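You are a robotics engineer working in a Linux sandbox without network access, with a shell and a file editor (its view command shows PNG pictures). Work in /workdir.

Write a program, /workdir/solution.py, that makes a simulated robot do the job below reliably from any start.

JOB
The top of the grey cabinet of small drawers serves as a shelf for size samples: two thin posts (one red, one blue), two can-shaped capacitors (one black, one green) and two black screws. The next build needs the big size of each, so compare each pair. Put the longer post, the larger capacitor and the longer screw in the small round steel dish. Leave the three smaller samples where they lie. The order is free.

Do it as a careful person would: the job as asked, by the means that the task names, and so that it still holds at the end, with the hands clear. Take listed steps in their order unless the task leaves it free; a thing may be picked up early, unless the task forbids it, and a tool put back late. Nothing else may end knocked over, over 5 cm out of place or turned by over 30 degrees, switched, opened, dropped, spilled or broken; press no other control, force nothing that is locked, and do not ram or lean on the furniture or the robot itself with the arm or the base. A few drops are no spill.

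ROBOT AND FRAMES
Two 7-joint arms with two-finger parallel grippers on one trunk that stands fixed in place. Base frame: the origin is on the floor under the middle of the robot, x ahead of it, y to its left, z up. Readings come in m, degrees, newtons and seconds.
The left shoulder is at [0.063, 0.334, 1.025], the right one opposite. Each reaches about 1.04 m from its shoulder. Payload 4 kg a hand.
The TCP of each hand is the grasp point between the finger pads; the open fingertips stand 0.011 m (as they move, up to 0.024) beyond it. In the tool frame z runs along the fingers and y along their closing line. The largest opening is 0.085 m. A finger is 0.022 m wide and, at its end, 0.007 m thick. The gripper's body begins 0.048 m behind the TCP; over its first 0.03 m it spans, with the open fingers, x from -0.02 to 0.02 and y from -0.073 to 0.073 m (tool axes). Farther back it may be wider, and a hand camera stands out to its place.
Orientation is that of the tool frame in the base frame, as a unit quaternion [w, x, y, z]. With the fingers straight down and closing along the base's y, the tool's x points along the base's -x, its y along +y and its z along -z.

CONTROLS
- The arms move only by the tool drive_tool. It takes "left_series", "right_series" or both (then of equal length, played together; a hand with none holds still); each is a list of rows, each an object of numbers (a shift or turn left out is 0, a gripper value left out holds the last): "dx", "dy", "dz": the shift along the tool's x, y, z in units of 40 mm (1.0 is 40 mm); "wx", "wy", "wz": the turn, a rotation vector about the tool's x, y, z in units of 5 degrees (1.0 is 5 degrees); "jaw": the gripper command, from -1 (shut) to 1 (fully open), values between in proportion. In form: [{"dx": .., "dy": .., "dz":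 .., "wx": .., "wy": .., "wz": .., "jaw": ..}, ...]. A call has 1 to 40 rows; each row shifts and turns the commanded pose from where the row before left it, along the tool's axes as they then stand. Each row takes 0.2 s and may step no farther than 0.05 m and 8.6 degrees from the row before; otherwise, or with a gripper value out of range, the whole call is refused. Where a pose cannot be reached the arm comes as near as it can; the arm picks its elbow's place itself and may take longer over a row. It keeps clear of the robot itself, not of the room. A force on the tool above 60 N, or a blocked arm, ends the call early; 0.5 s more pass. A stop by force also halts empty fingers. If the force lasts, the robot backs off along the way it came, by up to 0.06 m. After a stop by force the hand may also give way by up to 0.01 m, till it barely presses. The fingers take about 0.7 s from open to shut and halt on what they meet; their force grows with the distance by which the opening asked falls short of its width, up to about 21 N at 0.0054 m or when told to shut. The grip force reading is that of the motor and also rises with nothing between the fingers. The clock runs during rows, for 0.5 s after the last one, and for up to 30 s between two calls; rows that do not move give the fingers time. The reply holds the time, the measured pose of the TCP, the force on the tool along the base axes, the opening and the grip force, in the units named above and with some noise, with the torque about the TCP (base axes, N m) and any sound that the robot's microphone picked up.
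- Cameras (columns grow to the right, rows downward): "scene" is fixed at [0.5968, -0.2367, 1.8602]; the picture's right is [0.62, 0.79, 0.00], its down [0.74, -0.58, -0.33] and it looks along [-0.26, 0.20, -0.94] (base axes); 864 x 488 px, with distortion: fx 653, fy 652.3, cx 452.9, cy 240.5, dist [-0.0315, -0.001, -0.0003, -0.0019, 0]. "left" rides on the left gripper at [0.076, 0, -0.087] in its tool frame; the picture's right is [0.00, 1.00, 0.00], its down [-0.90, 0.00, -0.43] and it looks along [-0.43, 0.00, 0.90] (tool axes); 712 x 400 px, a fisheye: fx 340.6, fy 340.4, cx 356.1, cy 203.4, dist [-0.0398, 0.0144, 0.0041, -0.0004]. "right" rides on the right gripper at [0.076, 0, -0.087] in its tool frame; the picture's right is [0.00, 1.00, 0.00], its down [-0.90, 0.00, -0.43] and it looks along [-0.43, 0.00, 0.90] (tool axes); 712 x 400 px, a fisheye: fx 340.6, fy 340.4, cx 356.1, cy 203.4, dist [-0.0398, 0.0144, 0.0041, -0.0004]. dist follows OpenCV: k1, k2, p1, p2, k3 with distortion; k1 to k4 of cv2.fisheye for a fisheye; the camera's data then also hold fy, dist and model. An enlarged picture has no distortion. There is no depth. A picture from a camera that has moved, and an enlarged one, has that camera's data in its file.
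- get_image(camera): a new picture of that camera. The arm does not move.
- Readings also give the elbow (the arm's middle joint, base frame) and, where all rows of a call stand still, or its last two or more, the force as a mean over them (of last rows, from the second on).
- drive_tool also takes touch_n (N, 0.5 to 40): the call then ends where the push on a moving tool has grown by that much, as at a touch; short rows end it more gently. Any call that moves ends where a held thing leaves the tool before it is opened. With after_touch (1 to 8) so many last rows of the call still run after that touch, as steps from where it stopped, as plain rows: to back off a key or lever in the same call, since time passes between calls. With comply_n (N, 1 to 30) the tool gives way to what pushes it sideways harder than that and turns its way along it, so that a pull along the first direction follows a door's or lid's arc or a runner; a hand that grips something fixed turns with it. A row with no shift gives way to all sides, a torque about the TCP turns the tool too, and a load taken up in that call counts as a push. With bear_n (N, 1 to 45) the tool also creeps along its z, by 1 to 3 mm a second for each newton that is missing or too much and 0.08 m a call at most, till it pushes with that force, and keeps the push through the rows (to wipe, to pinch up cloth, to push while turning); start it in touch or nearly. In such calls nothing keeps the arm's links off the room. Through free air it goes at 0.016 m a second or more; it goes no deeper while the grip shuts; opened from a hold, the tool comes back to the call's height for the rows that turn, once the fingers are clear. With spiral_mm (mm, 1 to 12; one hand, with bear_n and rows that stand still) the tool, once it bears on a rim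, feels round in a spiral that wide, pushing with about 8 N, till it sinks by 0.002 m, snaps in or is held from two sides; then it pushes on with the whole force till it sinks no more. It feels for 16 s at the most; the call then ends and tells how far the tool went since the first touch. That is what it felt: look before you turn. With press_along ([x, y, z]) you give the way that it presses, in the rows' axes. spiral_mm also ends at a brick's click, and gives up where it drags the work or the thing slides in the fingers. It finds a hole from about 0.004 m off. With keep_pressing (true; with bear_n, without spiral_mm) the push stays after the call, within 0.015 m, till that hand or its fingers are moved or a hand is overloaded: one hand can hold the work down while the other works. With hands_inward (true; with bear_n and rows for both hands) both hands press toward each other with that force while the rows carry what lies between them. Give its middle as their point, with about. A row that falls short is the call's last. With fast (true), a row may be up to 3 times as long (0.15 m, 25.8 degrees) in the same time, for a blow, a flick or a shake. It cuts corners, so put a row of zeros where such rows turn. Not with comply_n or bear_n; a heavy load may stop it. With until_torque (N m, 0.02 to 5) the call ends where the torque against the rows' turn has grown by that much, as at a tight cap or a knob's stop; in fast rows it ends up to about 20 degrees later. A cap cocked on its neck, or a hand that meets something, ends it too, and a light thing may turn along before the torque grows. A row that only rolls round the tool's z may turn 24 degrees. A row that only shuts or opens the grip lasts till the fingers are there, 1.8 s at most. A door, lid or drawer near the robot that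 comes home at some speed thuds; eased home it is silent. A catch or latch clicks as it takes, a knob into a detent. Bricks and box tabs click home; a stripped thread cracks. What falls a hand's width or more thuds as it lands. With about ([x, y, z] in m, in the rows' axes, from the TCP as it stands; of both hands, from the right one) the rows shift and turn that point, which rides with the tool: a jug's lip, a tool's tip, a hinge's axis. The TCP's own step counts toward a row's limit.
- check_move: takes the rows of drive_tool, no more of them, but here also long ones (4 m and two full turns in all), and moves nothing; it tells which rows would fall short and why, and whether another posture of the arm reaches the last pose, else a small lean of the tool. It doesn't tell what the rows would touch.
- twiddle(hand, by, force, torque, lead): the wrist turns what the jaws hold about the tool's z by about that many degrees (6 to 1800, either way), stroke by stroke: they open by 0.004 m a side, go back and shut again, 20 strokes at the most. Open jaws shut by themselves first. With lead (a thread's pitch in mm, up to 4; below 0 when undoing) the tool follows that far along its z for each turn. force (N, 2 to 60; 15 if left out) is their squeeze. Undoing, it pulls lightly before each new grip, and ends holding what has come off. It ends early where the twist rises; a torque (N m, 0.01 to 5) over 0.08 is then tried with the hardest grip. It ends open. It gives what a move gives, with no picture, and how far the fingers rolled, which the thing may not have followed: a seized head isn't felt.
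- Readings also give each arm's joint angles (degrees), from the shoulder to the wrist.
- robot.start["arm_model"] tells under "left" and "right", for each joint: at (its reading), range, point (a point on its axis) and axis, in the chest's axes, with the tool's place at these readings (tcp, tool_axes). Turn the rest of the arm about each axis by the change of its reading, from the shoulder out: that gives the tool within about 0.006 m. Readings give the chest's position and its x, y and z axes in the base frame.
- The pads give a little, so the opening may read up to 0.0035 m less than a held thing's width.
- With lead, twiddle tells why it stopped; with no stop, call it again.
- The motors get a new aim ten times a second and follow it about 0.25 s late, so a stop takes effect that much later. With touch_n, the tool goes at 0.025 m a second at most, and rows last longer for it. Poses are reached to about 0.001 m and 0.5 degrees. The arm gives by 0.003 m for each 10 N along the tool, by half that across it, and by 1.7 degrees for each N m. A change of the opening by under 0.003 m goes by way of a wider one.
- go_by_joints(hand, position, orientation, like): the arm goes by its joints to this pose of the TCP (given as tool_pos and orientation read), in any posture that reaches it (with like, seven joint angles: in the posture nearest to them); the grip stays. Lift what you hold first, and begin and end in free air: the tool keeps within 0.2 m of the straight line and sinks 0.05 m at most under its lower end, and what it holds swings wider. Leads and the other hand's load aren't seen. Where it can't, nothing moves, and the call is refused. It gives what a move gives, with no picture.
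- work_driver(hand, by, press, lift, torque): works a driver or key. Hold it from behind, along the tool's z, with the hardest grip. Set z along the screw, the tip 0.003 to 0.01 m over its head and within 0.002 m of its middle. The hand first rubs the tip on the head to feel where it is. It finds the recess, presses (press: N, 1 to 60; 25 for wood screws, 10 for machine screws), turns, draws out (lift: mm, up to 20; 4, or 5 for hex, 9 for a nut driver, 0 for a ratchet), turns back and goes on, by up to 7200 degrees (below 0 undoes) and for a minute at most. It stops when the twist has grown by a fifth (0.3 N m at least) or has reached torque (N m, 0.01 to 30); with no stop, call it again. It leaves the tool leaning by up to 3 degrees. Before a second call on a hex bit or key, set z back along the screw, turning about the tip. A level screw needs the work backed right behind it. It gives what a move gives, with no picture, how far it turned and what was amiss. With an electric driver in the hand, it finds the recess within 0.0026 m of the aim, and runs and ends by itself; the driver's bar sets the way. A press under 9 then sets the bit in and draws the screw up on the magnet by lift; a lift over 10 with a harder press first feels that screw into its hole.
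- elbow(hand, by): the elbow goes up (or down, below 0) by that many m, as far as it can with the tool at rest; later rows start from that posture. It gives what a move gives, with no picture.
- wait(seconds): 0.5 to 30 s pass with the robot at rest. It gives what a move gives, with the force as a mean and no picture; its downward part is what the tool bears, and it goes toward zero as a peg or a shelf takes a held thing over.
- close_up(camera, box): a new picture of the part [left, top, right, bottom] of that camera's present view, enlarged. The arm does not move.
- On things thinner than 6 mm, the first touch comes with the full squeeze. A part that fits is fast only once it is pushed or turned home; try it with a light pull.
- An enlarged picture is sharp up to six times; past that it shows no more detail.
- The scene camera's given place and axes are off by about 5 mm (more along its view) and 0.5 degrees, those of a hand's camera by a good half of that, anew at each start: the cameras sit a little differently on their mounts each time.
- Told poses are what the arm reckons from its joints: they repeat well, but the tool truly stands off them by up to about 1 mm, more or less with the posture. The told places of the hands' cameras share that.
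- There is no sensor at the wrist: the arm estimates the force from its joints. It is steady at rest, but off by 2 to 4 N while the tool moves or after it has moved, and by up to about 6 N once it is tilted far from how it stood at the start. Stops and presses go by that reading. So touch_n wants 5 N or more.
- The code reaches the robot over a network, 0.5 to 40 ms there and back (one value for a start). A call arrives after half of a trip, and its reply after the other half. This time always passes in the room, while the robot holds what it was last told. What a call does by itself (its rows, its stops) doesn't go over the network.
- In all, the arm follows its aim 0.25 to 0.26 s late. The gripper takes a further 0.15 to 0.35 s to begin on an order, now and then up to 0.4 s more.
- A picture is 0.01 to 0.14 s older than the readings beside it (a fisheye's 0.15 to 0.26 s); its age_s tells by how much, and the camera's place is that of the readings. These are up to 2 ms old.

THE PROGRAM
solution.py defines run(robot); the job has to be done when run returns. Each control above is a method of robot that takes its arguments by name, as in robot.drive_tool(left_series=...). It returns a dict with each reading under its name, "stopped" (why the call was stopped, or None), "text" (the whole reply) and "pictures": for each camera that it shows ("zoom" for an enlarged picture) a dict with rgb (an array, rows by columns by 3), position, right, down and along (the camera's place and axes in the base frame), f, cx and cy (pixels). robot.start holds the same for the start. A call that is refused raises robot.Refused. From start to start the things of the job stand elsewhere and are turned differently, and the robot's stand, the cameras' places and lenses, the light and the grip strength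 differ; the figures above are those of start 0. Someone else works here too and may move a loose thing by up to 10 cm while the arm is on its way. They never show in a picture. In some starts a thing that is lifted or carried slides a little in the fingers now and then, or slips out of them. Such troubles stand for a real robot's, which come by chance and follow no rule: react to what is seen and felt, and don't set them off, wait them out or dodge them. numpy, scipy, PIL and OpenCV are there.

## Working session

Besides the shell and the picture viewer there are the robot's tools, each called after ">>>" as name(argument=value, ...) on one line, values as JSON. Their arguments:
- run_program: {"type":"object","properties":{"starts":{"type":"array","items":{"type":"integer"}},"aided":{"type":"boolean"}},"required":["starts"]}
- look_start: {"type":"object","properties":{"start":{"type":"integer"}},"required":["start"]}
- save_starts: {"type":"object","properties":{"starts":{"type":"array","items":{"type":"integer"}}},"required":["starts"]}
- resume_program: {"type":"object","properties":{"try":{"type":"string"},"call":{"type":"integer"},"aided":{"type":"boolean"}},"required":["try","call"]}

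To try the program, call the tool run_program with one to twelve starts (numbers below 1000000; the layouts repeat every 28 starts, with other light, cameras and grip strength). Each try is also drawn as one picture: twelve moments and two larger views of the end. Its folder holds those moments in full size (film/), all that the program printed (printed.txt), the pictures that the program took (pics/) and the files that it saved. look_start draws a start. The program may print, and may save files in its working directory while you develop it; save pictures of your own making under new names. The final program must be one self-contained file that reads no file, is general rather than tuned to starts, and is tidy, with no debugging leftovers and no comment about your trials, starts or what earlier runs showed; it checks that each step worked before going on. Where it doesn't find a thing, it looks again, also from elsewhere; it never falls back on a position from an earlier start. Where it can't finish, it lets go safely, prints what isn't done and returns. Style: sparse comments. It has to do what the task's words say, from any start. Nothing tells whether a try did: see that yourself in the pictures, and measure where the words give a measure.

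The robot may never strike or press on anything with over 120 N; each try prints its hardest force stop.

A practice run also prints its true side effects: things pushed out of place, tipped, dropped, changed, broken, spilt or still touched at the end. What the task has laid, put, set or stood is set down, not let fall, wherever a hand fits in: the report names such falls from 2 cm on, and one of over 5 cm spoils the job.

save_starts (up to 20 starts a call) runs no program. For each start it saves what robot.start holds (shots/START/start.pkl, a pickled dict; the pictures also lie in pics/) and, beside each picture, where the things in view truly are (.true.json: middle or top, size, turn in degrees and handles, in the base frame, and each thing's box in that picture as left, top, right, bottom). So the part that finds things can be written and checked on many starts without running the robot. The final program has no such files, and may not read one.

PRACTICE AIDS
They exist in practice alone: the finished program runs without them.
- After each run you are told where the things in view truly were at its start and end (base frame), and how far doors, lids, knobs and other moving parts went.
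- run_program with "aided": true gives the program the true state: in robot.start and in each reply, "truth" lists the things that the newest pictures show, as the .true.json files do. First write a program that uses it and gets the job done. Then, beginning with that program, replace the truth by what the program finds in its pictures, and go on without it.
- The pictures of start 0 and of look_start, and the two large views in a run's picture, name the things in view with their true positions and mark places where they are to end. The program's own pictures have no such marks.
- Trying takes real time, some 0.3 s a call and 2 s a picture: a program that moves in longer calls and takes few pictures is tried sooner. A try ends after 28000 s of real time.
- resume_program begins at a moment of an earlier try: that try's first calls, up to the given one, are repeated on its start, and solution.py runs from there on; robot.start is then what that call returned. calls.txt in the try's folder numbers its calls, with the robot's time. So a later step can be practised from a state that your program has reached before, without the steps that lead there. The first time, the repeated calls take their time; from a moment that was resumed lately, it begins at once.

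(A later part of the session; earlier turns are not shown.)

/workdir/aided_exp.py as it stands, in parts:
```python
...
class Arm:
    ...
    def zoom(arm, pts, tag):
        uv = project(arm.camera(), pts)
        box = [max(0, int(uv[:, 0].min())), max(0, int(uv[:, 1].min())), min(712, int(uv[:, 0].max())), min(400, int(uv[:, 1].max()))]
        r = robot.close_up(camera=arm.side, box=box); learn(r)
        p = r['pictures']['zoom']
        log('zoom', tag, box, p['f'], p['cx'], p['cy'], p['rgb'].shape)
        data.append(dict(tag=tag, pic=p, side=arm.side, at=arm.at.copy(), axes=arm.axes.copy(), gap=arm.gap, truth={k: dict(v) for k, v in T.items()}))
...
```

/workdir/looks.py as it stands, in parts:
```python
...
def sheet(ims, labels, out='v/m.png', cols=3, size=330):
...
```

```bash
cd /workdir; md5sum solution.py final_a.py; ls runs/025_start52; cat runs/025_start52/calls.txt | head -150; cat runs/025_start52/printed.txt; ls runs/025_start52/pics | head -100
```

```text
52b7d4d12a483c9a2cc7bdc159f4b685  solution.py
52b7d4d12a483c9a2cc7bdc159f4b685  final_a.py
calls.txt
film
film.png
pics
printed.txt
solution.py
1 9.4 s drive_tool
2 16.0 s drive_tool
3 16.0 s close_up
4 16.0 s close_up
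5 17.8 s drive_tool
6 17.8 s close_up
7 21.3 s drive_tool
8 21.3 s close_up
9 26.5 s drive_tool
10 31.2 s drive_tool
11 31.2 s close_up
12 31.3 s close_up
13 33.6 s drive_tool
14 33.6 s close_up
15 37.5 s drive_tool
16 37.5 s close_up
17 39.9 s drive_tool
18 39.9 s close_up
19 42.6 s drive_tool
20 42.6 s close_up
21 45.4 s drive_tool
22 45.4 s close_up
23 49.8 s drive_tool
24 49.8 s close_up
25 53.8 s drive_tool
26 53.8 s close_up
27 53.9 s close_up
28 55.7 s drive_tool
29 55.7 s close_up
30 55.8 s close_up
31 60.6 s drive_tool
32 60.6 s close_up
33 64.8 s drive_tool
34 64.8 s close_up
35 67.8 s drive_tool
36 67.8 s close_up
37 73.1 s drive_tool
38 73.1 s close_up
39 78.9 s drive_tool
40 78.9 s close_up
41 82.0 s drive_tool
42 82.0 s close_up
43 85.4 s drive_tool
44 85.4 s close_up
45 88.4 s drive_tool
46 88.4 s close_up
47 93.8 s drive_tool
48 93.8 s close_up
49 96.5 s drive_tool
50 96.5 s close_up
51 99.3 s drive_tool
52 99.3 s close_up
53 103.7 s drive_tool
54 103.7 s close_up
55 107.9 s drive_tool
56 107.9 s close_up
57 107.9 s close_up
58 109.9 s drive_tool
59 109.9 s close_up
60 110.0 s close_up
61 115.2 s drive_tool
62 115.2 s close_up
63 119.1 s drive_tool
64 119.1 s close_up
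65 122.2 s drive_tool
66 122.2 s close_up
67 127.4 s drive_tool
68 127.4 s close_up
69 132.9 s drive_tool
70 132.9 s close_up
71 136.0 s drive_tool
72 136.0 s close_up
73 139.3 s drive_tool
74 139.3 s close_up
75 142.4 s drive_tool
76 142.4 s close_up
77 145.3 s drive_tool
78 150.2 s go_by_joints
79 152.0 s drive_tool
80 157.5 s drive_tool
81 157.5 s close_up
82 160.4 s drive_tool
83 160.5 s close_up
84 162.0 s drive_tool
85 164.2 s drive_tool
86 164.2 s close_up
87 165.6 s drive_tool
88 166.7 s drive_tool
89 168.4 s drive_tool
90 173.5 s drive_tool
91 175.4 s drive_tool
92 175.5 s close_up
93 177.0 s drive_tool
94 180.1 s drive_tool
95 180.1 s close_up
96 181.2 s drive_tool
97 182.4 s drive_tool
98 184.3 s drive_tool
99 186.2 s drive_tool
100 186.2 s close_up
101 186.3 s close_up
102 190.7 s drive_tool
103 190.7 s close_up
104 193.2 s drive_tool
105 193.2 s close_up
106 195.2 s drive_tool
107 197.3 s drive_tool
108 197.3 s close_up
109 198.7 s drive_tool
110 200.0 s drive_tool
111 201.7 s drive_tool
112 206.4 s drive_tool
113 208.3 s drive_tool
114 208.3 s close_up
115 209.9 s drive_tool
116 212.2 s drive_tool
117 212.2 s close_up
118 213.3 s drive_tool
119 215.2 s drive_tool
120 217.2 s drive_tool
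121 217.2 s close_up
122 217.2 s close_up
123 219.0 s drive_tool
124 219.0 s close_up
125 219.0 s close_up
126 219.3 s close_up
127 219.5 s close_up
128 223.5 s drive_tool
129 223.5 s close_up
130 225.9 s drive_tool
131 225.9 s close_up
132 228.6 s drive_tool
133 228.6 s close_up
134 231.4 s drive_tool
135 231.4 s close_up
136 235.7 s drive_tool
137 235.7 s close_up
138 239.7 s drive_tool
139 239.7 s close_up
140 239.8 s close_up
141 241.6 s drive_tool
142 241.6 s close_up
143 241.6 s close_up
144 246.4 s drive_tool
145 246.4 s close_up
146 250.6 s drive_tool
147 250.6 s close_up
148 253.6 s drive_tool
149 253.6 s close_up
150 258.7 s drive_tool
post: blue 38 x 6 mm against red 21 x 5 mm
screw: black 32 x 3 mm against black 12 x 3 mm
capacitor: green 22 x 11 mm against black 14 x 7 mm
the post is not to be seen
the post is not to be seen
the post is not to be seen
not done: no bigger post seen in the dish
000_left.json
000_left.png
000_right.json
000_right.png
000_scene.json
000_scene.png
005_zoom.json
005_zoom.png
006_zoom.json
006_zoom.png
008_zoom.json
008_zoom.png
011_zoom.json
011_zoom.png
015_zoom.json
015_zoom.png
016_zoom.json
016_zoom.png
019_zoom.json
019_zoom.png
021_zoom.json
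021_zoom.png
024_zoom.json
024_zoom.png
026_zoom.json
026_zoom.png
029_zoom.json
029_zoom.png
031_zoom.json
031_zoom.png
034_zoom.json
034_zoom.png
035_zoom.json
035_zoom.png
037_zoom.json
037_zoom.png
038_zoom.json
038_zoom.png
041_zoom.json
041_zoom.png
043_zoom.json
043_zoom.png
046_zoom.json
046_zoom.png
049_zoom.json
049_zoom.png
052_zoom.json
052_zoom.png
054_zoom.json
054_zoom.png
057_zoom.json
057_zoom.png
059_zoom.json
059_zoom.png
062_zoom.json
062_zoom.png
064_zoom.json
064_zoom.png
067_zoom.json
067_zoom.png
069_zoom.json
069_zoom.png
072_zoom.json
072_zoom.png
073_zoom.json
073_zoom.png
075_zoom.json
075_zoom.png
076_zoom.json
076_zoom.png
079_zoom.json
079_zoom.png
081_zoom.json
081_zoom.png
084_zoom.json
084_zoom.png
086_zoom.json
086_zoom.png
089_zoom.json
089_zoom.png
091_zoom.json
091_zoom.png
093_zoom.json
093_zoom.png
096_zoom.json
096_zoom.png
102_zoom.json
102_zoom.png
105_zoom.json
105_zoom.png
108_zoom.json
108_zoom.png
115_zoom.json
115_zoom.png
118_zoom.json
118_zoom.png
124_zoom.json
124_zoom.png
125_zoom.json
125_zoom.png
```

```bash
cd /workdir; cat p4_job.py
```

```text
# ---------------------------------------------------------------- the job

class Job:
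    def __init__(self, robot):
        self.robot = robot
        self.left, self.right = Arm(robot, 'left'), Arm(robot, 'right')
        self.samples, self.wanted, self.felt = [], [], {}
        self.shelf = self.dish = self.load = None

    def level(self, place):
        """The height of a surface: as felt, else as seen."""
        floor = self.felt.get('dish', self.dish.rim - 0.35 * self.dish.radius)
        return self.felt.get(place, {'shelf': self.shelf.z, 'dish': floor, 'bench': floor - 0.004}[place])

    @property
    def out(self):
        """The way along the shelf toward the dish."""
        return self.side * unit(self.shelf.angle + 90)

    @property
    def across(self):
        return unit(self.shelf.angle)

    @property
    def yaw(self):
        return heading(-self.out)

    def beyond(self, across, distance):
        """A place past the shelf's end on the side of the dish."""
        return self.shelf.world(across, self.side * (self.shelf.half[1] + distance))

    def others(self, sample, place):
        return [s for s in self.samples if s is not sample and s.place == place]

    # ---- getting about

    def clearance(self, pose, gap):
        points, radii = hand_balls(pose, gap)
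        return np.min(self.shelf.distance(points, self.level('bench')) - radii)

    def travel(self, arm, goal, gap=None, height=0.09):
        """Up, over and down, at least that high above the bench, and over the cabinet if it is in the way."""
        z = max(arm.at[2], goal[2], self.level('bench') + height)
        line = np.linspace(at_height(arm.at, z), at_height(goal, z), 25)
        room = [self.clearance(p, max(arm.gap, gap or 0)) for p in line]
        if min(room) < max(0.002, min(room[0], room[-1], 0.018) - 0.002):
            z = max(z, self.shelf.z + 0.06)
        self.drive(arm, at_height(arm.at, z), at_height(goal, z), goal, gap=gap)

    def drive(self, arm, *way, **options):
        stopped = arm.move(*map(arm.drawn_in, way[:-1]), way[-1], **options)
        if stopped and 'left the tool' not in stopped:
            raise Trouble(f'the {arm.side} arm was {stopped}')

    def park(self, arm):
        aside = 0.15 * np.sign(arm.shoulder[1])
        pose = arm.stance(arm.shoulder[:2] + [0.28, aside], self.shelf.z + 0.1, self.yaw if arm is self.main else 0, 0)
        if arm.at[2] < self.level('bench') + 0.025:
            with suppress(Trouble):
                arm.back_off(0.025)
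        if arm.tangled:
            clear = shifted(arm.at, 0.12 * unit(heading(pose[:2] - arm.at[:2])))
            with suppress(Trouble):
                self.drive(arm, arm.drawn_in(at_height(clear, self.shelf.z + 0.17)))
            if arm.at[2] < self.shelf.z + 0.08:
                raise Trouble(f'the {arm.side} arm does not get clear')
            arm.swing(raised(pose, 0.07))
        if np.linalg.norm(pose[:3] - arm.at[:3]) > 0.02:
            self.travel(arm, pose, gap=0)

    def watch(self, arm, xy, z, half, height, aside=0.0):
        """Take the hand to where the square shows ahead of the fingers."""
        for back, inward, lean in product((0.015, 0.04, 0.08, 0.13, 0.2), (0, 0.05, 0.1), (25, 35, 45, 10)):
            spot = xy + (half + back) * self.out + (aside - inward) * self.across
            pose = arm.stance(spot, z + height, self.yaw, lean)
            if arm.reaches(pose) and self.clearance(pose, 0) > 0.012:
                self.travel(arm, pose, gap=None if self.load else 0)
                arm.calibrate()
                return True
        return False

    # ---- finding the shelf, the samples and the dish

    def look_round(self, ahead, aside):
        """Pictures from all cameras, with the hands that far from where they began."""
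        for arm in (self.left, self.right):
            goal = arm.stance(arm.home[:2] + [ahead, aside * np.sign(arm.shoulder[1])], arm.home[2], 0, 25)
            with suppress(Trouble):
                self.drive(arm, at_height(arm.at, goal[2]), goal, gap=0)
        return [self.robot.get_image(camera=c)['pictures'][c] for c in ('scene', 'left', 'right')]

    def get_bearings(self):
        """The samples to fetch, once shelf and dish are known."""
        for step in (None, (0.13, 0.08), (0.09, 0.17), (0.06, 0.02)):
            pics = self.look_round(*step) if step else list(self.robot.start['pictures'].values())
            dish = locate_dish([TopView(pic, (0.55, 0.0), 0.75, 0.6, 0.002) for pic in pics])
            seed = locate_samples(pics, dish.rim) if dish else None
            if seed is None:
                continue
            self.dish, self.shelf = dish, Shelf(seed[:2], np.array([0.15, 0.3]), 0.0, seed[2])
            self.side = 1 if dish.xy[1] > seed[1] else -1
            self.main, self.helper = (self.left, self.right)[::self.side]
            with suppress(Trouble):
                if self.survey_shelf(seed) and self.survey_dish():
                    return self.wanted
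            self.withdraw()
        raise Trouble('the six samples and the dish could not be made out')

    def overview(self, xy, points):
        pose = self.helper.stance(xy - 0.06 * self.across, self.shelf.z + 0.145, self.shelf.angle, 12)
        self.travel(self.helper, pose, gap=0)
        self.helper.calibrate()
        return self.helper.look(points)

    def survey_shelf(self, seed):
        """Outline the shelf, measure the samples from two places and pick the bigger of each pair."""
        self.park(self.main)
        wide = self.overview(seed[:2], square(seed, seed[2], 0.3))
        shelf = outline(wide, seed, seed[2])
        if not shelf:
            return False
        self.shelf, sightings = shelf, []
        corners = [[*shelf.world(*c), shelf.z] for c in vertices(np.array([-shelf.half - 0.01, shelf.half + 0.01]))]
        for across, along in ((0, 0.05), (0, -0.05), (0.04, 0), (-0.04, 0.1), (-0.04, -0.1)):
            pic = self.overview(shelf.world(across, self.side * along), corners)
            view = TopView(pic, shelf.xy, shelf.z + 0.003, shelf.half[1], 0.0004)
            pairs = measure_pairs(view, shelf, 0.0045) or measure_pairs(view, shelf, 0.0065)
            if pairs:
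                sightings.append([(s, view.ray(s.xy)) for pair in pairs.values() for s in pair])
            if len(sightings) == 2:
                break
        else:
            return False
        z = np.median([meet(a, b)[0][2] - s.width / 2 for (s, a), (_, b) in zip(*sightings)])
        self.shelf = outline(wide, seed, z) or Shelf(shelf.xy, shelf.half, shelf.angle, z)
        for s, (eye, way) in sightings[1]:
            scale = (eye[2] - z - s.width / 2) / (eye[2] - view.z)
            s.xy, s.length, s.width = eye[:2] + scale * (s.xy - eye[:2]), scale * s.length, scale * s.width
        self.samples = [s for s, _ in sightings[1]]
        self.wanted = [pairs[name][1] for name in LANES]
        for name, (small, big) in pairs.items():
            big.name = name
            print(f'{name}: {big} against {small}')
        self.park(self.helper)
        return True

    def survey_dish(self):
        views = []
        for aside in (0.06, -0.06, 0.0, -0.12):
            if self.watch(self.main, self.dish.xy, self.dish.rim, 0.07, 0.14, aside):
                pic = self.main.look(square(self.dish.xy, self.dish.rim, 0.14))
                views.append(TopView(pic, self.dish.xy, self.dish.rim, 0.16, 0.0007))
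            dish = locate_dish(views)
            if dish:
                self.dish = dish
                return True
        return False

    def see_dish(self, half=0.07):
        """Bring the dish's place up to date from where the hand is."""
        dish = self.dish
        view = TopView(self.main.look(square(dish.xy, dish.rim, half)), dish.xy, dish.rim, half, 0.0006)
        found = [xy for xy, radius, _ in find_circles(view, [dish.radius]) if abs(radius - dish.radius) < 0.004]
        if found:
            for s in self.samples:
                if s.place == 'dish':
                    s.xy = s.xy + found[0] - dish.xy
            dish.xy = found[0]
        return bool(found)

    def over_dish(self):
        """Whether the hand, which hides most of the rim when it is low, still has the dish round it."""
        view = self.main.view(self.dish.xy, self.dish.rim, 0.05)
        inside = view.seen & (apart(view.grid, self.dish.xy) < self.dish.radius - 0.005)
        return np.sum(view.wood() * inside) < 0.3 * inside.sum()

    def find_dish(self):
        for half, height, aside in ((0.06, 0.08, 0), (0.15, 0.16, 0), (0.15, 0.2, -0.08), (0.2, 0.28, 0.06)):
            if self.watch(self.main, self.dish.xy, self.dish.rim, half, height, aside) and self.see_dish(half + 0.04):
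                return
        raise Trouble('the dish is not to be seen')

    # ---- finding a sample again

    def allowed(self, view, sample, place):
        """Where in the view the sample may be taken to lie."""
        if place == 'dish':   # its wall mirrors dark streaks
            return apart(view.grid, self.dish.xy) < (0.7 if sample.colour == 'black' else 0.92) * self.dish.radius
        if place == 'bench':
            bench = view.seen & (self.shelf.inset(view.grid) < 0.002)
            window = view.square(0.01 + 3.5 * sample.width).shape
            return bench & (cv2.blur((view.wood() - 0.6) * bench, window) > 0)   # bare wood has to lie round it
        alike = [s for s in self.others(sample, place) if s.colour == sample.colour]
        return np.all([self.shelf.inset(view.grid) > 0.003] + [s.distance(view.grid) > 0.002 for s in alike], 0)

    def sight(self, arm, sample, place, xy, half):
        """Look for the sample from where the hand is; the view if it is there."""
        view = arm.view(xy, self.level(place) + sample.width / 2, half)
        if place == 'bench':
            view.seen &= apart(view.grid_at(self.dish.rim), self.dish.xy) > self.dish.radius + 0.001
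        found = find_sample(view, sample, self.allowed(view, sample, place), 0.2 if place == 'shelf' else 0.6)
        if found:
            sample.xy, sample.angle, sample.place = *found, place
        return view if found else None

    def inspect(self, arm, sample, aside=0.0):
        """A close look at the sample's last known place; the view if it is there."""
        place = sample.place
        xy = self.dish.xy if place == 'dish' else sample.xy
        if not self.watch(arm, xy, self.level(place), 0.04, 0.045 if place == 'shelf' else 0.09, aside):
            return None
        if place != 'shelf' and apart(xy, self.dish.xy) < 0.1 and not self.see_dish() and place == 'dish':
            self.find_dish()
        xy, half = (self.dish.xy, 0.045) if place == 'dish' else (xy, 0.07)
        return self.sight(arm, sample, place, xy, half)

    def search(self, sample):
        """Go over the shelf, the dish and the bench, the likeliest places first."""
        shelf, last, last_place = self.shelf, sample.xy, sample.place
        spots = [('shelf', shelf.world(0, v)) for v in np.linspace(-1, 1, 3) * (shelf.half[1] - 0.08)]
        spots += [('bench', self.beyond(u, d)) for u in (-0.09, 0.07) for d in (0.08, 0.24, 0.4)]
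        spots += [('bench', shelf.world(-shelf.half[0] - 0.06, self.side * v)) for v in (0.15, 0.0, -0.15)]
        spots += [('dish', self.dish.xy)]
        spots.sort(key=lambda spot: apart(spot[1], last) + 0.5 * abs(self.level(spot[0]) - self.level(last_place)))
        for aside, (place, xy) in product((0.0, -0.07), spots):
            height = 0.1 if place == 'shelf' else 0.28
            if place == 'dish':
                sample.place = place
            elif not (self.watch(self.main, xy, self.level(place), 0.1, height, aside)
                      and self.sight(self.main, sample, place, xy, 0.115)):
                continue
            view = self.inspect(self.main, sample, aside / 2) or self.inspect(self.main, sample, 0.03)
            if view:
                return view
        sample.xy, sample.place = last, last_place
        raise Trouble(f'the {sample.name} is not to be seen')

    # ---- picking up

    def obstacles(self, sample, view):
        """What lies round the sample, as rows of x, y, z, radius."""
        z, rows = self.level(sample.place), [np.zeros((0, 4))]
        for s in self.others(sample, sample.place):
            if apart(s.xy, sample.xy) < 0.06 and s.place == 'shelf':
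                found = find_sample(view, s, s.distance(view.grid) < 0.006)
                if found and apart(found[0], s.xy) < 0.006:
                    s.xy, s.angle = found
            rows.append(np.column_stack([s.spine(), np.tile([z + s.width / 2, s.width / 2 + 0.0005], (13, 1))]))
        if sample.place == 'bench':
            rim = self.dish.xy + self.dish.radius * unit(np.arange(0, 360, 4)).T
            rows.append(np.column_stack([rim, np.tile([self.dish.rim, 0.001], (len(rim), 1))]))
            wood = view.wood()
            clutter = cv2.morphologyEx(((wood < 0.3) & view.seen).astype(np.uint8), cv2.MORPH_OPEN, view.square(0.003))
            points = view.grid[::12, ::12][clutter[::12, ::12] > 0]
            edge = np.percentile(view.grid[view.seen & (wood > 0.5)] @ self.across, 2)   # the bench ends here
            points = points[(sample.distance(points) > 0.005) & (self.shelf.inset(points) < -0.006)
                            & (apart(points, self.dish.xy) > self.dish.radius + 0.008) & (points @ self.across > edge)]
            rows += [np.column_stack([points, np.tile([z + h, 0.002], (len(points), 1))]) for h in (0.003, 0.015, 0.03)]
        return np.concatenate(rows)

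    def grips(self, arm, sample):
        """Ways to take the sample, across it or by its ends, with how awkward each is."""
        z, reach = self.level(sample.place), sample.length / 2 - 0.004
        kinds = [(0, sample.width, margin, along, 4 * (0.02 - margin) / 0.02 + 2 * abs(along) / reach)
                 for margin in (0.02, 0.011, 0.006) for along in np.linspace(-reach, reach, 5)]
        kinds += [(skew, sample.width, 0.02, 0, 4) for skew in (-20, 20)]
        if sample.place == 'bench':
            kinds += [(skew, sample.width, 0.028, along, abs(skew) / 3)
                      for skew in (-55, -35, 35, 55) for along in (-reach, reach)]
        kinds += [(90, sample.length, margin, 0, 7 - 200 * margin) for margin in (0.016, 0.008)]
        leans = 25, 35, 45, 55, 10, -10, -25, -35, -45
        for (turn, width, margin, along, cost), flip, lean in product(kinds, (0, 180), leans):
            yaw = sample.angle + turn + flip
            heel = min(0.006, 0.001 / np.tan(np.radians(abs(lean)))) * np.sign(lean)
            pose = arm.stance(sample.xy + along * unit(sample.angle) - heel * unit(yaw), z, yaw, lean)
            cost += abs(lean - (10 if turn == 90 else 26)) / 16 + abs(wrap(yaw - self.yaw)) / 60
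            grip = Grip(pose, lean, width, width + margin)
            grip.pose = backed(pose, -grip.lag(grip.gap))
            yield cost, grip

    def plan(self, arm, sample, obstacles):
        """The plainest grip that leaves room round the fingers, else the one with the most; None if out of reach."""
        best, least, on_bench = None, np.inf, sample.place == 'bench'
        for cost, grip in sorted(self.grips(arm, sample), key=lambda g: g[0]):
            if cost >= least:
                break
            way = grip.pose, backed(grip.pose, 0.025), raised(backed(grip.pose, 0.025), 0.05 * on_bench)
            if not all(map(arm.reaches, way)) or on_bench and min(self.clearance(p, grip.gap) for p in way) < 0.003:
                continue
            points = (obstacles[:, :3] - grip.pose[:3]) @ axes(grip.pose)
            room = [box_distance(points, *box) for box in hand_boxes(grip.gap, grip.width)]
            room += [np.linalg.norm(points - ball[:3], axis=1) - ball[3] for ball in BALLS]
            grip.room = np.min(room - obstacles[:, 3], initial=0.004)
            cost += 1000 * (0.004 - grip.room) + 3000 * max(0, 0.0015 - grip.room)
            if cost < least and not (on_bench and grip.room < -0.003):
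                best, least = grip, cost
        return best

    def feel_bench(self, sample):
        """Touch the bench on a free spot, to know its height."""
        arm = self.main
        xy = max((self.beyond(u, d) for u in (-0.06, 0.0, 0.06) for d in (0.1, 0.15)),
                 key=lambda xy: min(apart(xy, self.dish.xy) - self.dish.radius, sample.distance(xy)))
        pose = arm.stance(xy, self.level('bench'), self.yaw, 25)
        self.travel(arm, raised(pose, 0.03))
        if not arm.feel(raised(pose, -0.03)):
            raise Trouble('the bench is not to be felt')
        self.felt['bench'] = lowest(arm.at)[2] + 0.0007
        arm.rise(0.03)

    def drift(self, arm, sample):
        """How far the sample now shows from where it was; None if it has been moved."""
        xy, angle = sample.xy, sample.angle
        view = self.sight(arm, sample, sample.place, xy, 0.04)
        if not view:
            return None
        drift = sample.xy - xy
        if apart(view.eye, xy) > 0.7 * (view.eye[2] - view.z):   # a flat view tells only left from right
            sideways = unit(arm.at[3] + 90)
            drift = sideways * (drift @ sideways)
        sample.xy = xy + drift
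        return drift if np.linalg.norm(drift) < 0.008 and abs(wrap(sample.angle - angle, 180)) < 15 else None

    def reach_round(self, arm, sample, grip, checked):
        """Bring the open fingers down on both sides of the sample until they touch; whether all went as planned."""
        on_bench = sample.place == 'bench'
        margin = 0.002 if on_bench else 0.008 if 'shelf' in self.felt else 0.016
        near = backed(raised(grip.pose, margin), 0.025 - margin)
        self.travel(arm, raised(near, 0.05 * on_bench), gap=grip.gap)
        if on_bench and arm.move(near, step=0.005, touch_n=10):
            return False
        drift = self.drift(arm, sample) if checked else np.zeros(2)
        if drift is None:
            return False
        pose = shifted(grip.pose, drift)
        if arm.move(raised(pose, margin), step=0.005, touch_n=10) or not arm.feel(raised(pose, -0.022)):
            return False
        return not checked or self.drift(arm, sample) is not None

    def pick(self, arm, sample, grip, checked):
        """Shut the fingers on the sample and lift it; whether it is held."""
        if not self.reach_round(arm, sample, grip, checked):
            arm.back_off(0.025)
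            return False
        surface = lowest(arm.at)[2] + grip.lag(grip.gap) + 0.0007
        # The tips have to stay on the surface as they shut, or they ride over a thin thing.
        growth = grip.lag(grip.gap) - grip.lag(grip.width)
        if growth > 0.0012:
            arm.move(backed(arm.at, growth))
        if grip.gap > grip.width + 0.01:
            arm.move(gap=grip.width + 0.004)
        arm.move(gap=0)
        if not arm.holding or arm.gap > grip.width + 0.005:
            print(f'the fingers missed the {sample.name}')
            self.let_go(arm, grip.gap)
            return False
        self.load = Load(arm, arm.at, arm.axes.T @ ([*sample.xy, surface + sample.width / 2] - arm.at[:3]))
        arm.back_off(0.025)
        if arm.holding:
            self.felt.setdefault(sample.place, surface)
        return arm.holding

    # ---- carrying and setting down

    def let_go(self, arm, gap=None):
        arm.move(gap=gap or arm.gap + 0.005)
        self.load = None
        arm.back_off(0.03)

    def set_down(self, arm, pose):
        self.travel(arm, raised(pose, 0.025), height=0.04)
        arm.feel(raised(pose, -0.015))
        arm.rise(0.001)
        self.let_go(arm)

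    def bring_nearer(self, sample):
        """Lay what the helper holds on a free spot of the shelf that the main arm reaches."""
        arm, shelf = self.helper, self.shelf
        spots = [shelf.world(u, self.side * v) for v in (0.0, 0.04, -0.04, 0.08, -0.08) for u in (-0.035, 0.0, 0.035)]
        for xy in spots:
            pose = shifted(self.load.pose, xy - sample.xy)
            if arm.reaches(raised(pose, 0.03)) and all(s.distance(xy) > 0.04 for s in self.others(sample, 'shelf')):
                break
        else:
            raise Trouble(f'no free spot on the shelf for the {sample.name}')
        self.set_down(arm, pose)
        sample.xy = xy

    def leave_shelf(self, sample, lean):
        """Carry low along a free lane, then straight down to the bench, and never high over the dish."""
        arm, shelf = self.main, self.shelf
        start = lowest(arm.at)[:2]
        ahead = min(self.side * shelf.local(start)[1] + 0.03 - shelf.half[1], -0.02)
        routes = [np.array([start, self.beyond(lane, ahead), self.beyond(lane, -0.02), self.beyond(across, 0.085)])
                  for lane in np.linspace(-1, 1, 9) * (shelf.half[0] - 0.03) for across in np.linspace(-0.08, 0.08, 9)]

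        def cost(route):
            points = np.linspace(route[:-1], route[1:], 30).reshape(-1, 2)
            fall = np.linspace(route[2], 1.4 * route[3] - 0.4 * route[2], 20)
            return (0.3 * apart(route[:-1], route[1:]).sum() + 0.1 * abs(shelf.local(route[3])[0])
                    - min([0.02] + [s.distance(points).min() for s in self.others(sample, 'shelf')])
                    - min(0.045, apart(fall, self.dish.xy).min() - self.dish.radius))

        _, entry, end, spot = min(routes, key=cost)
        lift = 0.025 if np.abs(arm.stance(end, 0, self.yaw, lean)[3:] - arm.at[3:]).max() > 45 else 0
        way = (end, shelf.z + 0.025 + lift), (spot, shelf.z + 0.025), (spot, self.dish.rim + 0.03)
        above = at_height(arm.at, max(arm.at[2], shelf.z + 0.025) + lift)
        self.drive(arm, above, shifted(above, entry - start), *(arm.stance(*p, self.yaw, lean) for p in way))

    def leave_bench(self, lean):
        """Carry low, away from the cabinet, until there is room to turn the hand."""
        arm = self.main
        low = at_height(arm.at, self.dish.rim + 0.025)
        xy = low[:2] + max(0, (self.beyond(0, 0.1) - low[:2]) @ self.out) * self.out
        self.drive(arm, low, shifted(low, (xy - low[:2]) / 2), arm.stance(xy, low[2], self.yaw, lean))

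    def put_in_dish(self, sample, grip):
        arm, dish = self.main, self.dish
        crosswise = grip.width < sample.length
        lean = np.clip(grip.lean, 25, 45) if crosswise else 25
        if sample.place == 'shelf' or (sample.xy - self.beyond(0, 0)) @ self.out < 0:
            self.leave_shelf(sample, lean)
        else:
            self.leave_bench(lean)
        pose = arm.stance((0, 0), 0, self.yaw, lean)
        overhang = (pose[:3] + axes(pose) @ self.load.middle)[:2] @ self.out
        aim = -0.7 * overhang * self.out + crosswise * LANES[sample.name] * self.across
        just_found = False
        for _ in range(6):
            if arm.holding:
                self.travel(arm, arm.stance(dish.xy + aim, dish.rim + 0.025, self.yaw, lean), height=0.04)
            if not arm.holding:
                return
            before = dish.xy
            just_found = not (self.see_dish() or just_found)
            if just_found:
                self.find_dish()
            if just_found or apart(before, dish.xy) > 0.01:
                continue
            pose = arm.stance(dish.xy + aim, self.level('dish'), self.yaw, lean)
            crowded = 'dish' in self.felt and not LANES[sample.name]
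            self.drive(arm, at_height(pose, arm.at[2]), raised(pose, 0.018), step=0.012)
            touched = arm.feel(raised(pose, 0.005 if crowded else -0.022))
            if not arm.holding:
                return
            if (touched or crowded) and self.over_dish():
                if touched:
                    self.felt['dish'] = min(lowest(arm.at)[2] + 0.0007, self.felt.get('dish', np.inf))
                    arm.rise(0.001)
                self.let_go(arm)
                sample.place, sample.xy = 'dish', dish.xy + aim
                return
            arm.rise(0.04)
        raise Trouble(f'the {sample.name} could not be set down in the dish')

    def note_slip(self, arm, sample):
        """Take the sample to lie under the hand, unless that is still near where it was picked up."""
        print(f'the {sample.name} left the fingers')
        self.load, tip = None, lowest(arm.at)
        if tip[2] < self.shelf.z - 0.02 or self.shelf.inset(tip[:2]) < -0.1:
            sample.place, sample.xy = 'dish' if apart(tip, self.dish.xy) < self.dish.radius else 'bench', tip[:2]
        if tip[2] < self.level(sample.place) + 0.02:
            arm.rise(0.03)

    def fetch(self, sample):
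        """Work on the sample until it is seen in the dish."""
        misses = 0
        for _ in range(14):
            if self.main.tangled:
                self.park(self.main)
            before = sample.xy
            view = self.inspect(self.main, sample) or self.search(sample)
            if sample.place == 'dish':
                return
            if sample.place == 'bench' and 'bench' not in self.felt:
                self.feel_bench(sample)
                continue
            misses = 0 if apart(before, sample.xy) > 0.005 else misses
            obstacles = self.obstacles(sample, view)
            arm, grip = self.main, self.plan(self.main, sample, obstacles)
            if sample.place == 'shelf' and (not grip or grip.room < 0):
                other = self.plan(self.helper, sample, obstacles)
                if other and (not grip or other.room > grip.room + 0.002):
                    arm, grip = self.helper, other
                    self.park(self.main)
            if not grip:
                raise Trouble(f'no hand gets at the {sample.name}')
            if not self.pick(arm, sample, grip, checked=misses < 2):
                misses += 1
            elif arm is self.main:
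                self.put_in_dish(sample, grip)
            else:
                self.bring_nearer(sample)
            if self.load:
                self.note_slip(arm, sample)
            self.park(self.helper)
        raise Trouble(f'the {sample.name} could not be brought to the dish')

    def withdraw(self):
        """Put back what a hand still holds, and park both."""
        if self.load and self.load.arm.holding:
            arm = self.load.arm
            try:
                self.set_down(arm, self.load.pose)
            except Trouble:
                arm.move(at_height(arm.at, self.level('bench') - 0.02), step=0.005, touch_n=6)
                self.let_go(arm)
        self.load = None
        if self.shelf:
            self.park(self.helper)
            self.park(self.main)

    def missing(self):
        """The wanted samples that do not show in the dish."""
        self.find_dish()
        left = [s for s in self.wanted if not self.sight(self.main, s, 'dish', self.dish.xy, 0.045)]
        return [s for s in left if s.place != 'dish' or not self.inspect(self.main, s, -0.03)]


def run(robot):
    job, undone = Job(robot), list(LANES)

    def attempt(step, *arguments):
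        try:
            return step(*arguments)
        except (Trouble, robot.Refused, ValueError, IndexError) as trouble:
            print(trouble)
            if step != job.withdraw:
                attempt(job.withdraw)

    todo = attempt(job.get_bearings) or []
    for _ in range(3):
        for sample in todo:
            attempt(job.fetch, sample)
        if todo:
            left = attempt(job.missing)
            todo = todo if left is None else left
            undone = [s.name for s in todo]
    attempt(job.withdraw)
    print('not done: no bigger ' + ', '.join(undone) + ' seen in the dish' if undone else 'all three are in the dish')
```

View /workdir/runs/025_start52/film.png

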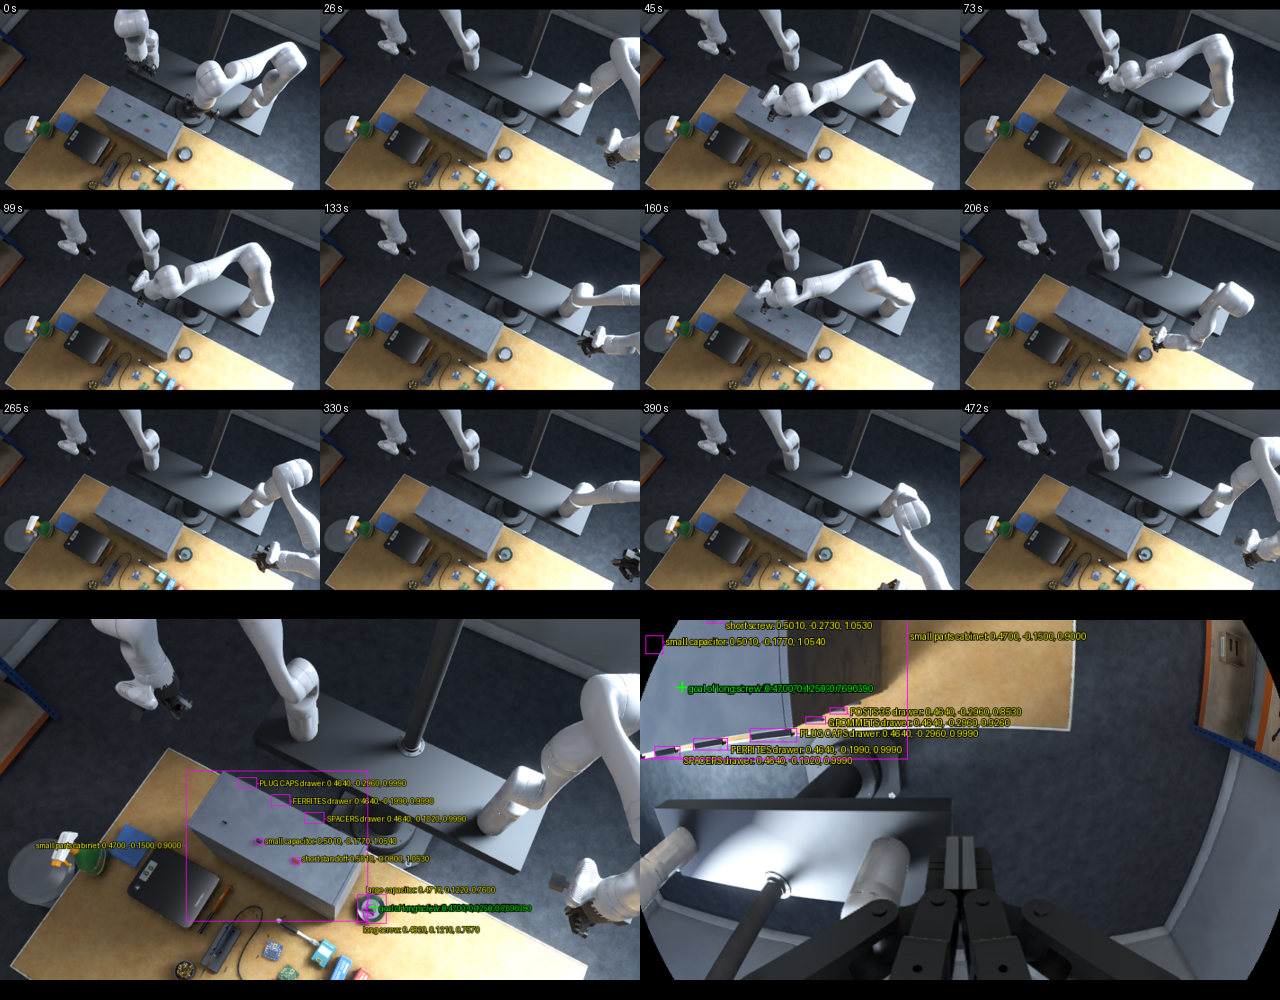

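```bash
cd /workdir; cat > /tmp/sheet.py <<'E'
import sys,glob,cv2,numpy as np
d=sys.argv[1]; a=int(sys.argv[2]); b=int(sys.argv[3])
fs=sorted(glob.glob(d+'/pics/*zoom.png'))[a:b]
ims=[]
for f in fs:
    im=cv2.imread(f); h,w=im.shape[:2]; s=min(500/w,380/h); im=cv2.resize(im,None,fx=s,fy=s)
    c=np.zeros((380,500,3),np.uint8); c[:im.shape[0],:im.shape[1]]=im
    cv2.putText(c,f.split('/')[-1],(5,20),0,0.6,(0,255,255),2); ims.append(c)
while len(ims)%3: ims.append(np.zeros_like(ims[0]))
cv2.imwrite('/tmp/sheet.png',np.vstack([np.hstack(ims[i:i+3]) for i in range(0,len(ims),3)]))
E
python3 /tmp/sheet.py runs/025_start52 0 9
```

```text
(no output)
```

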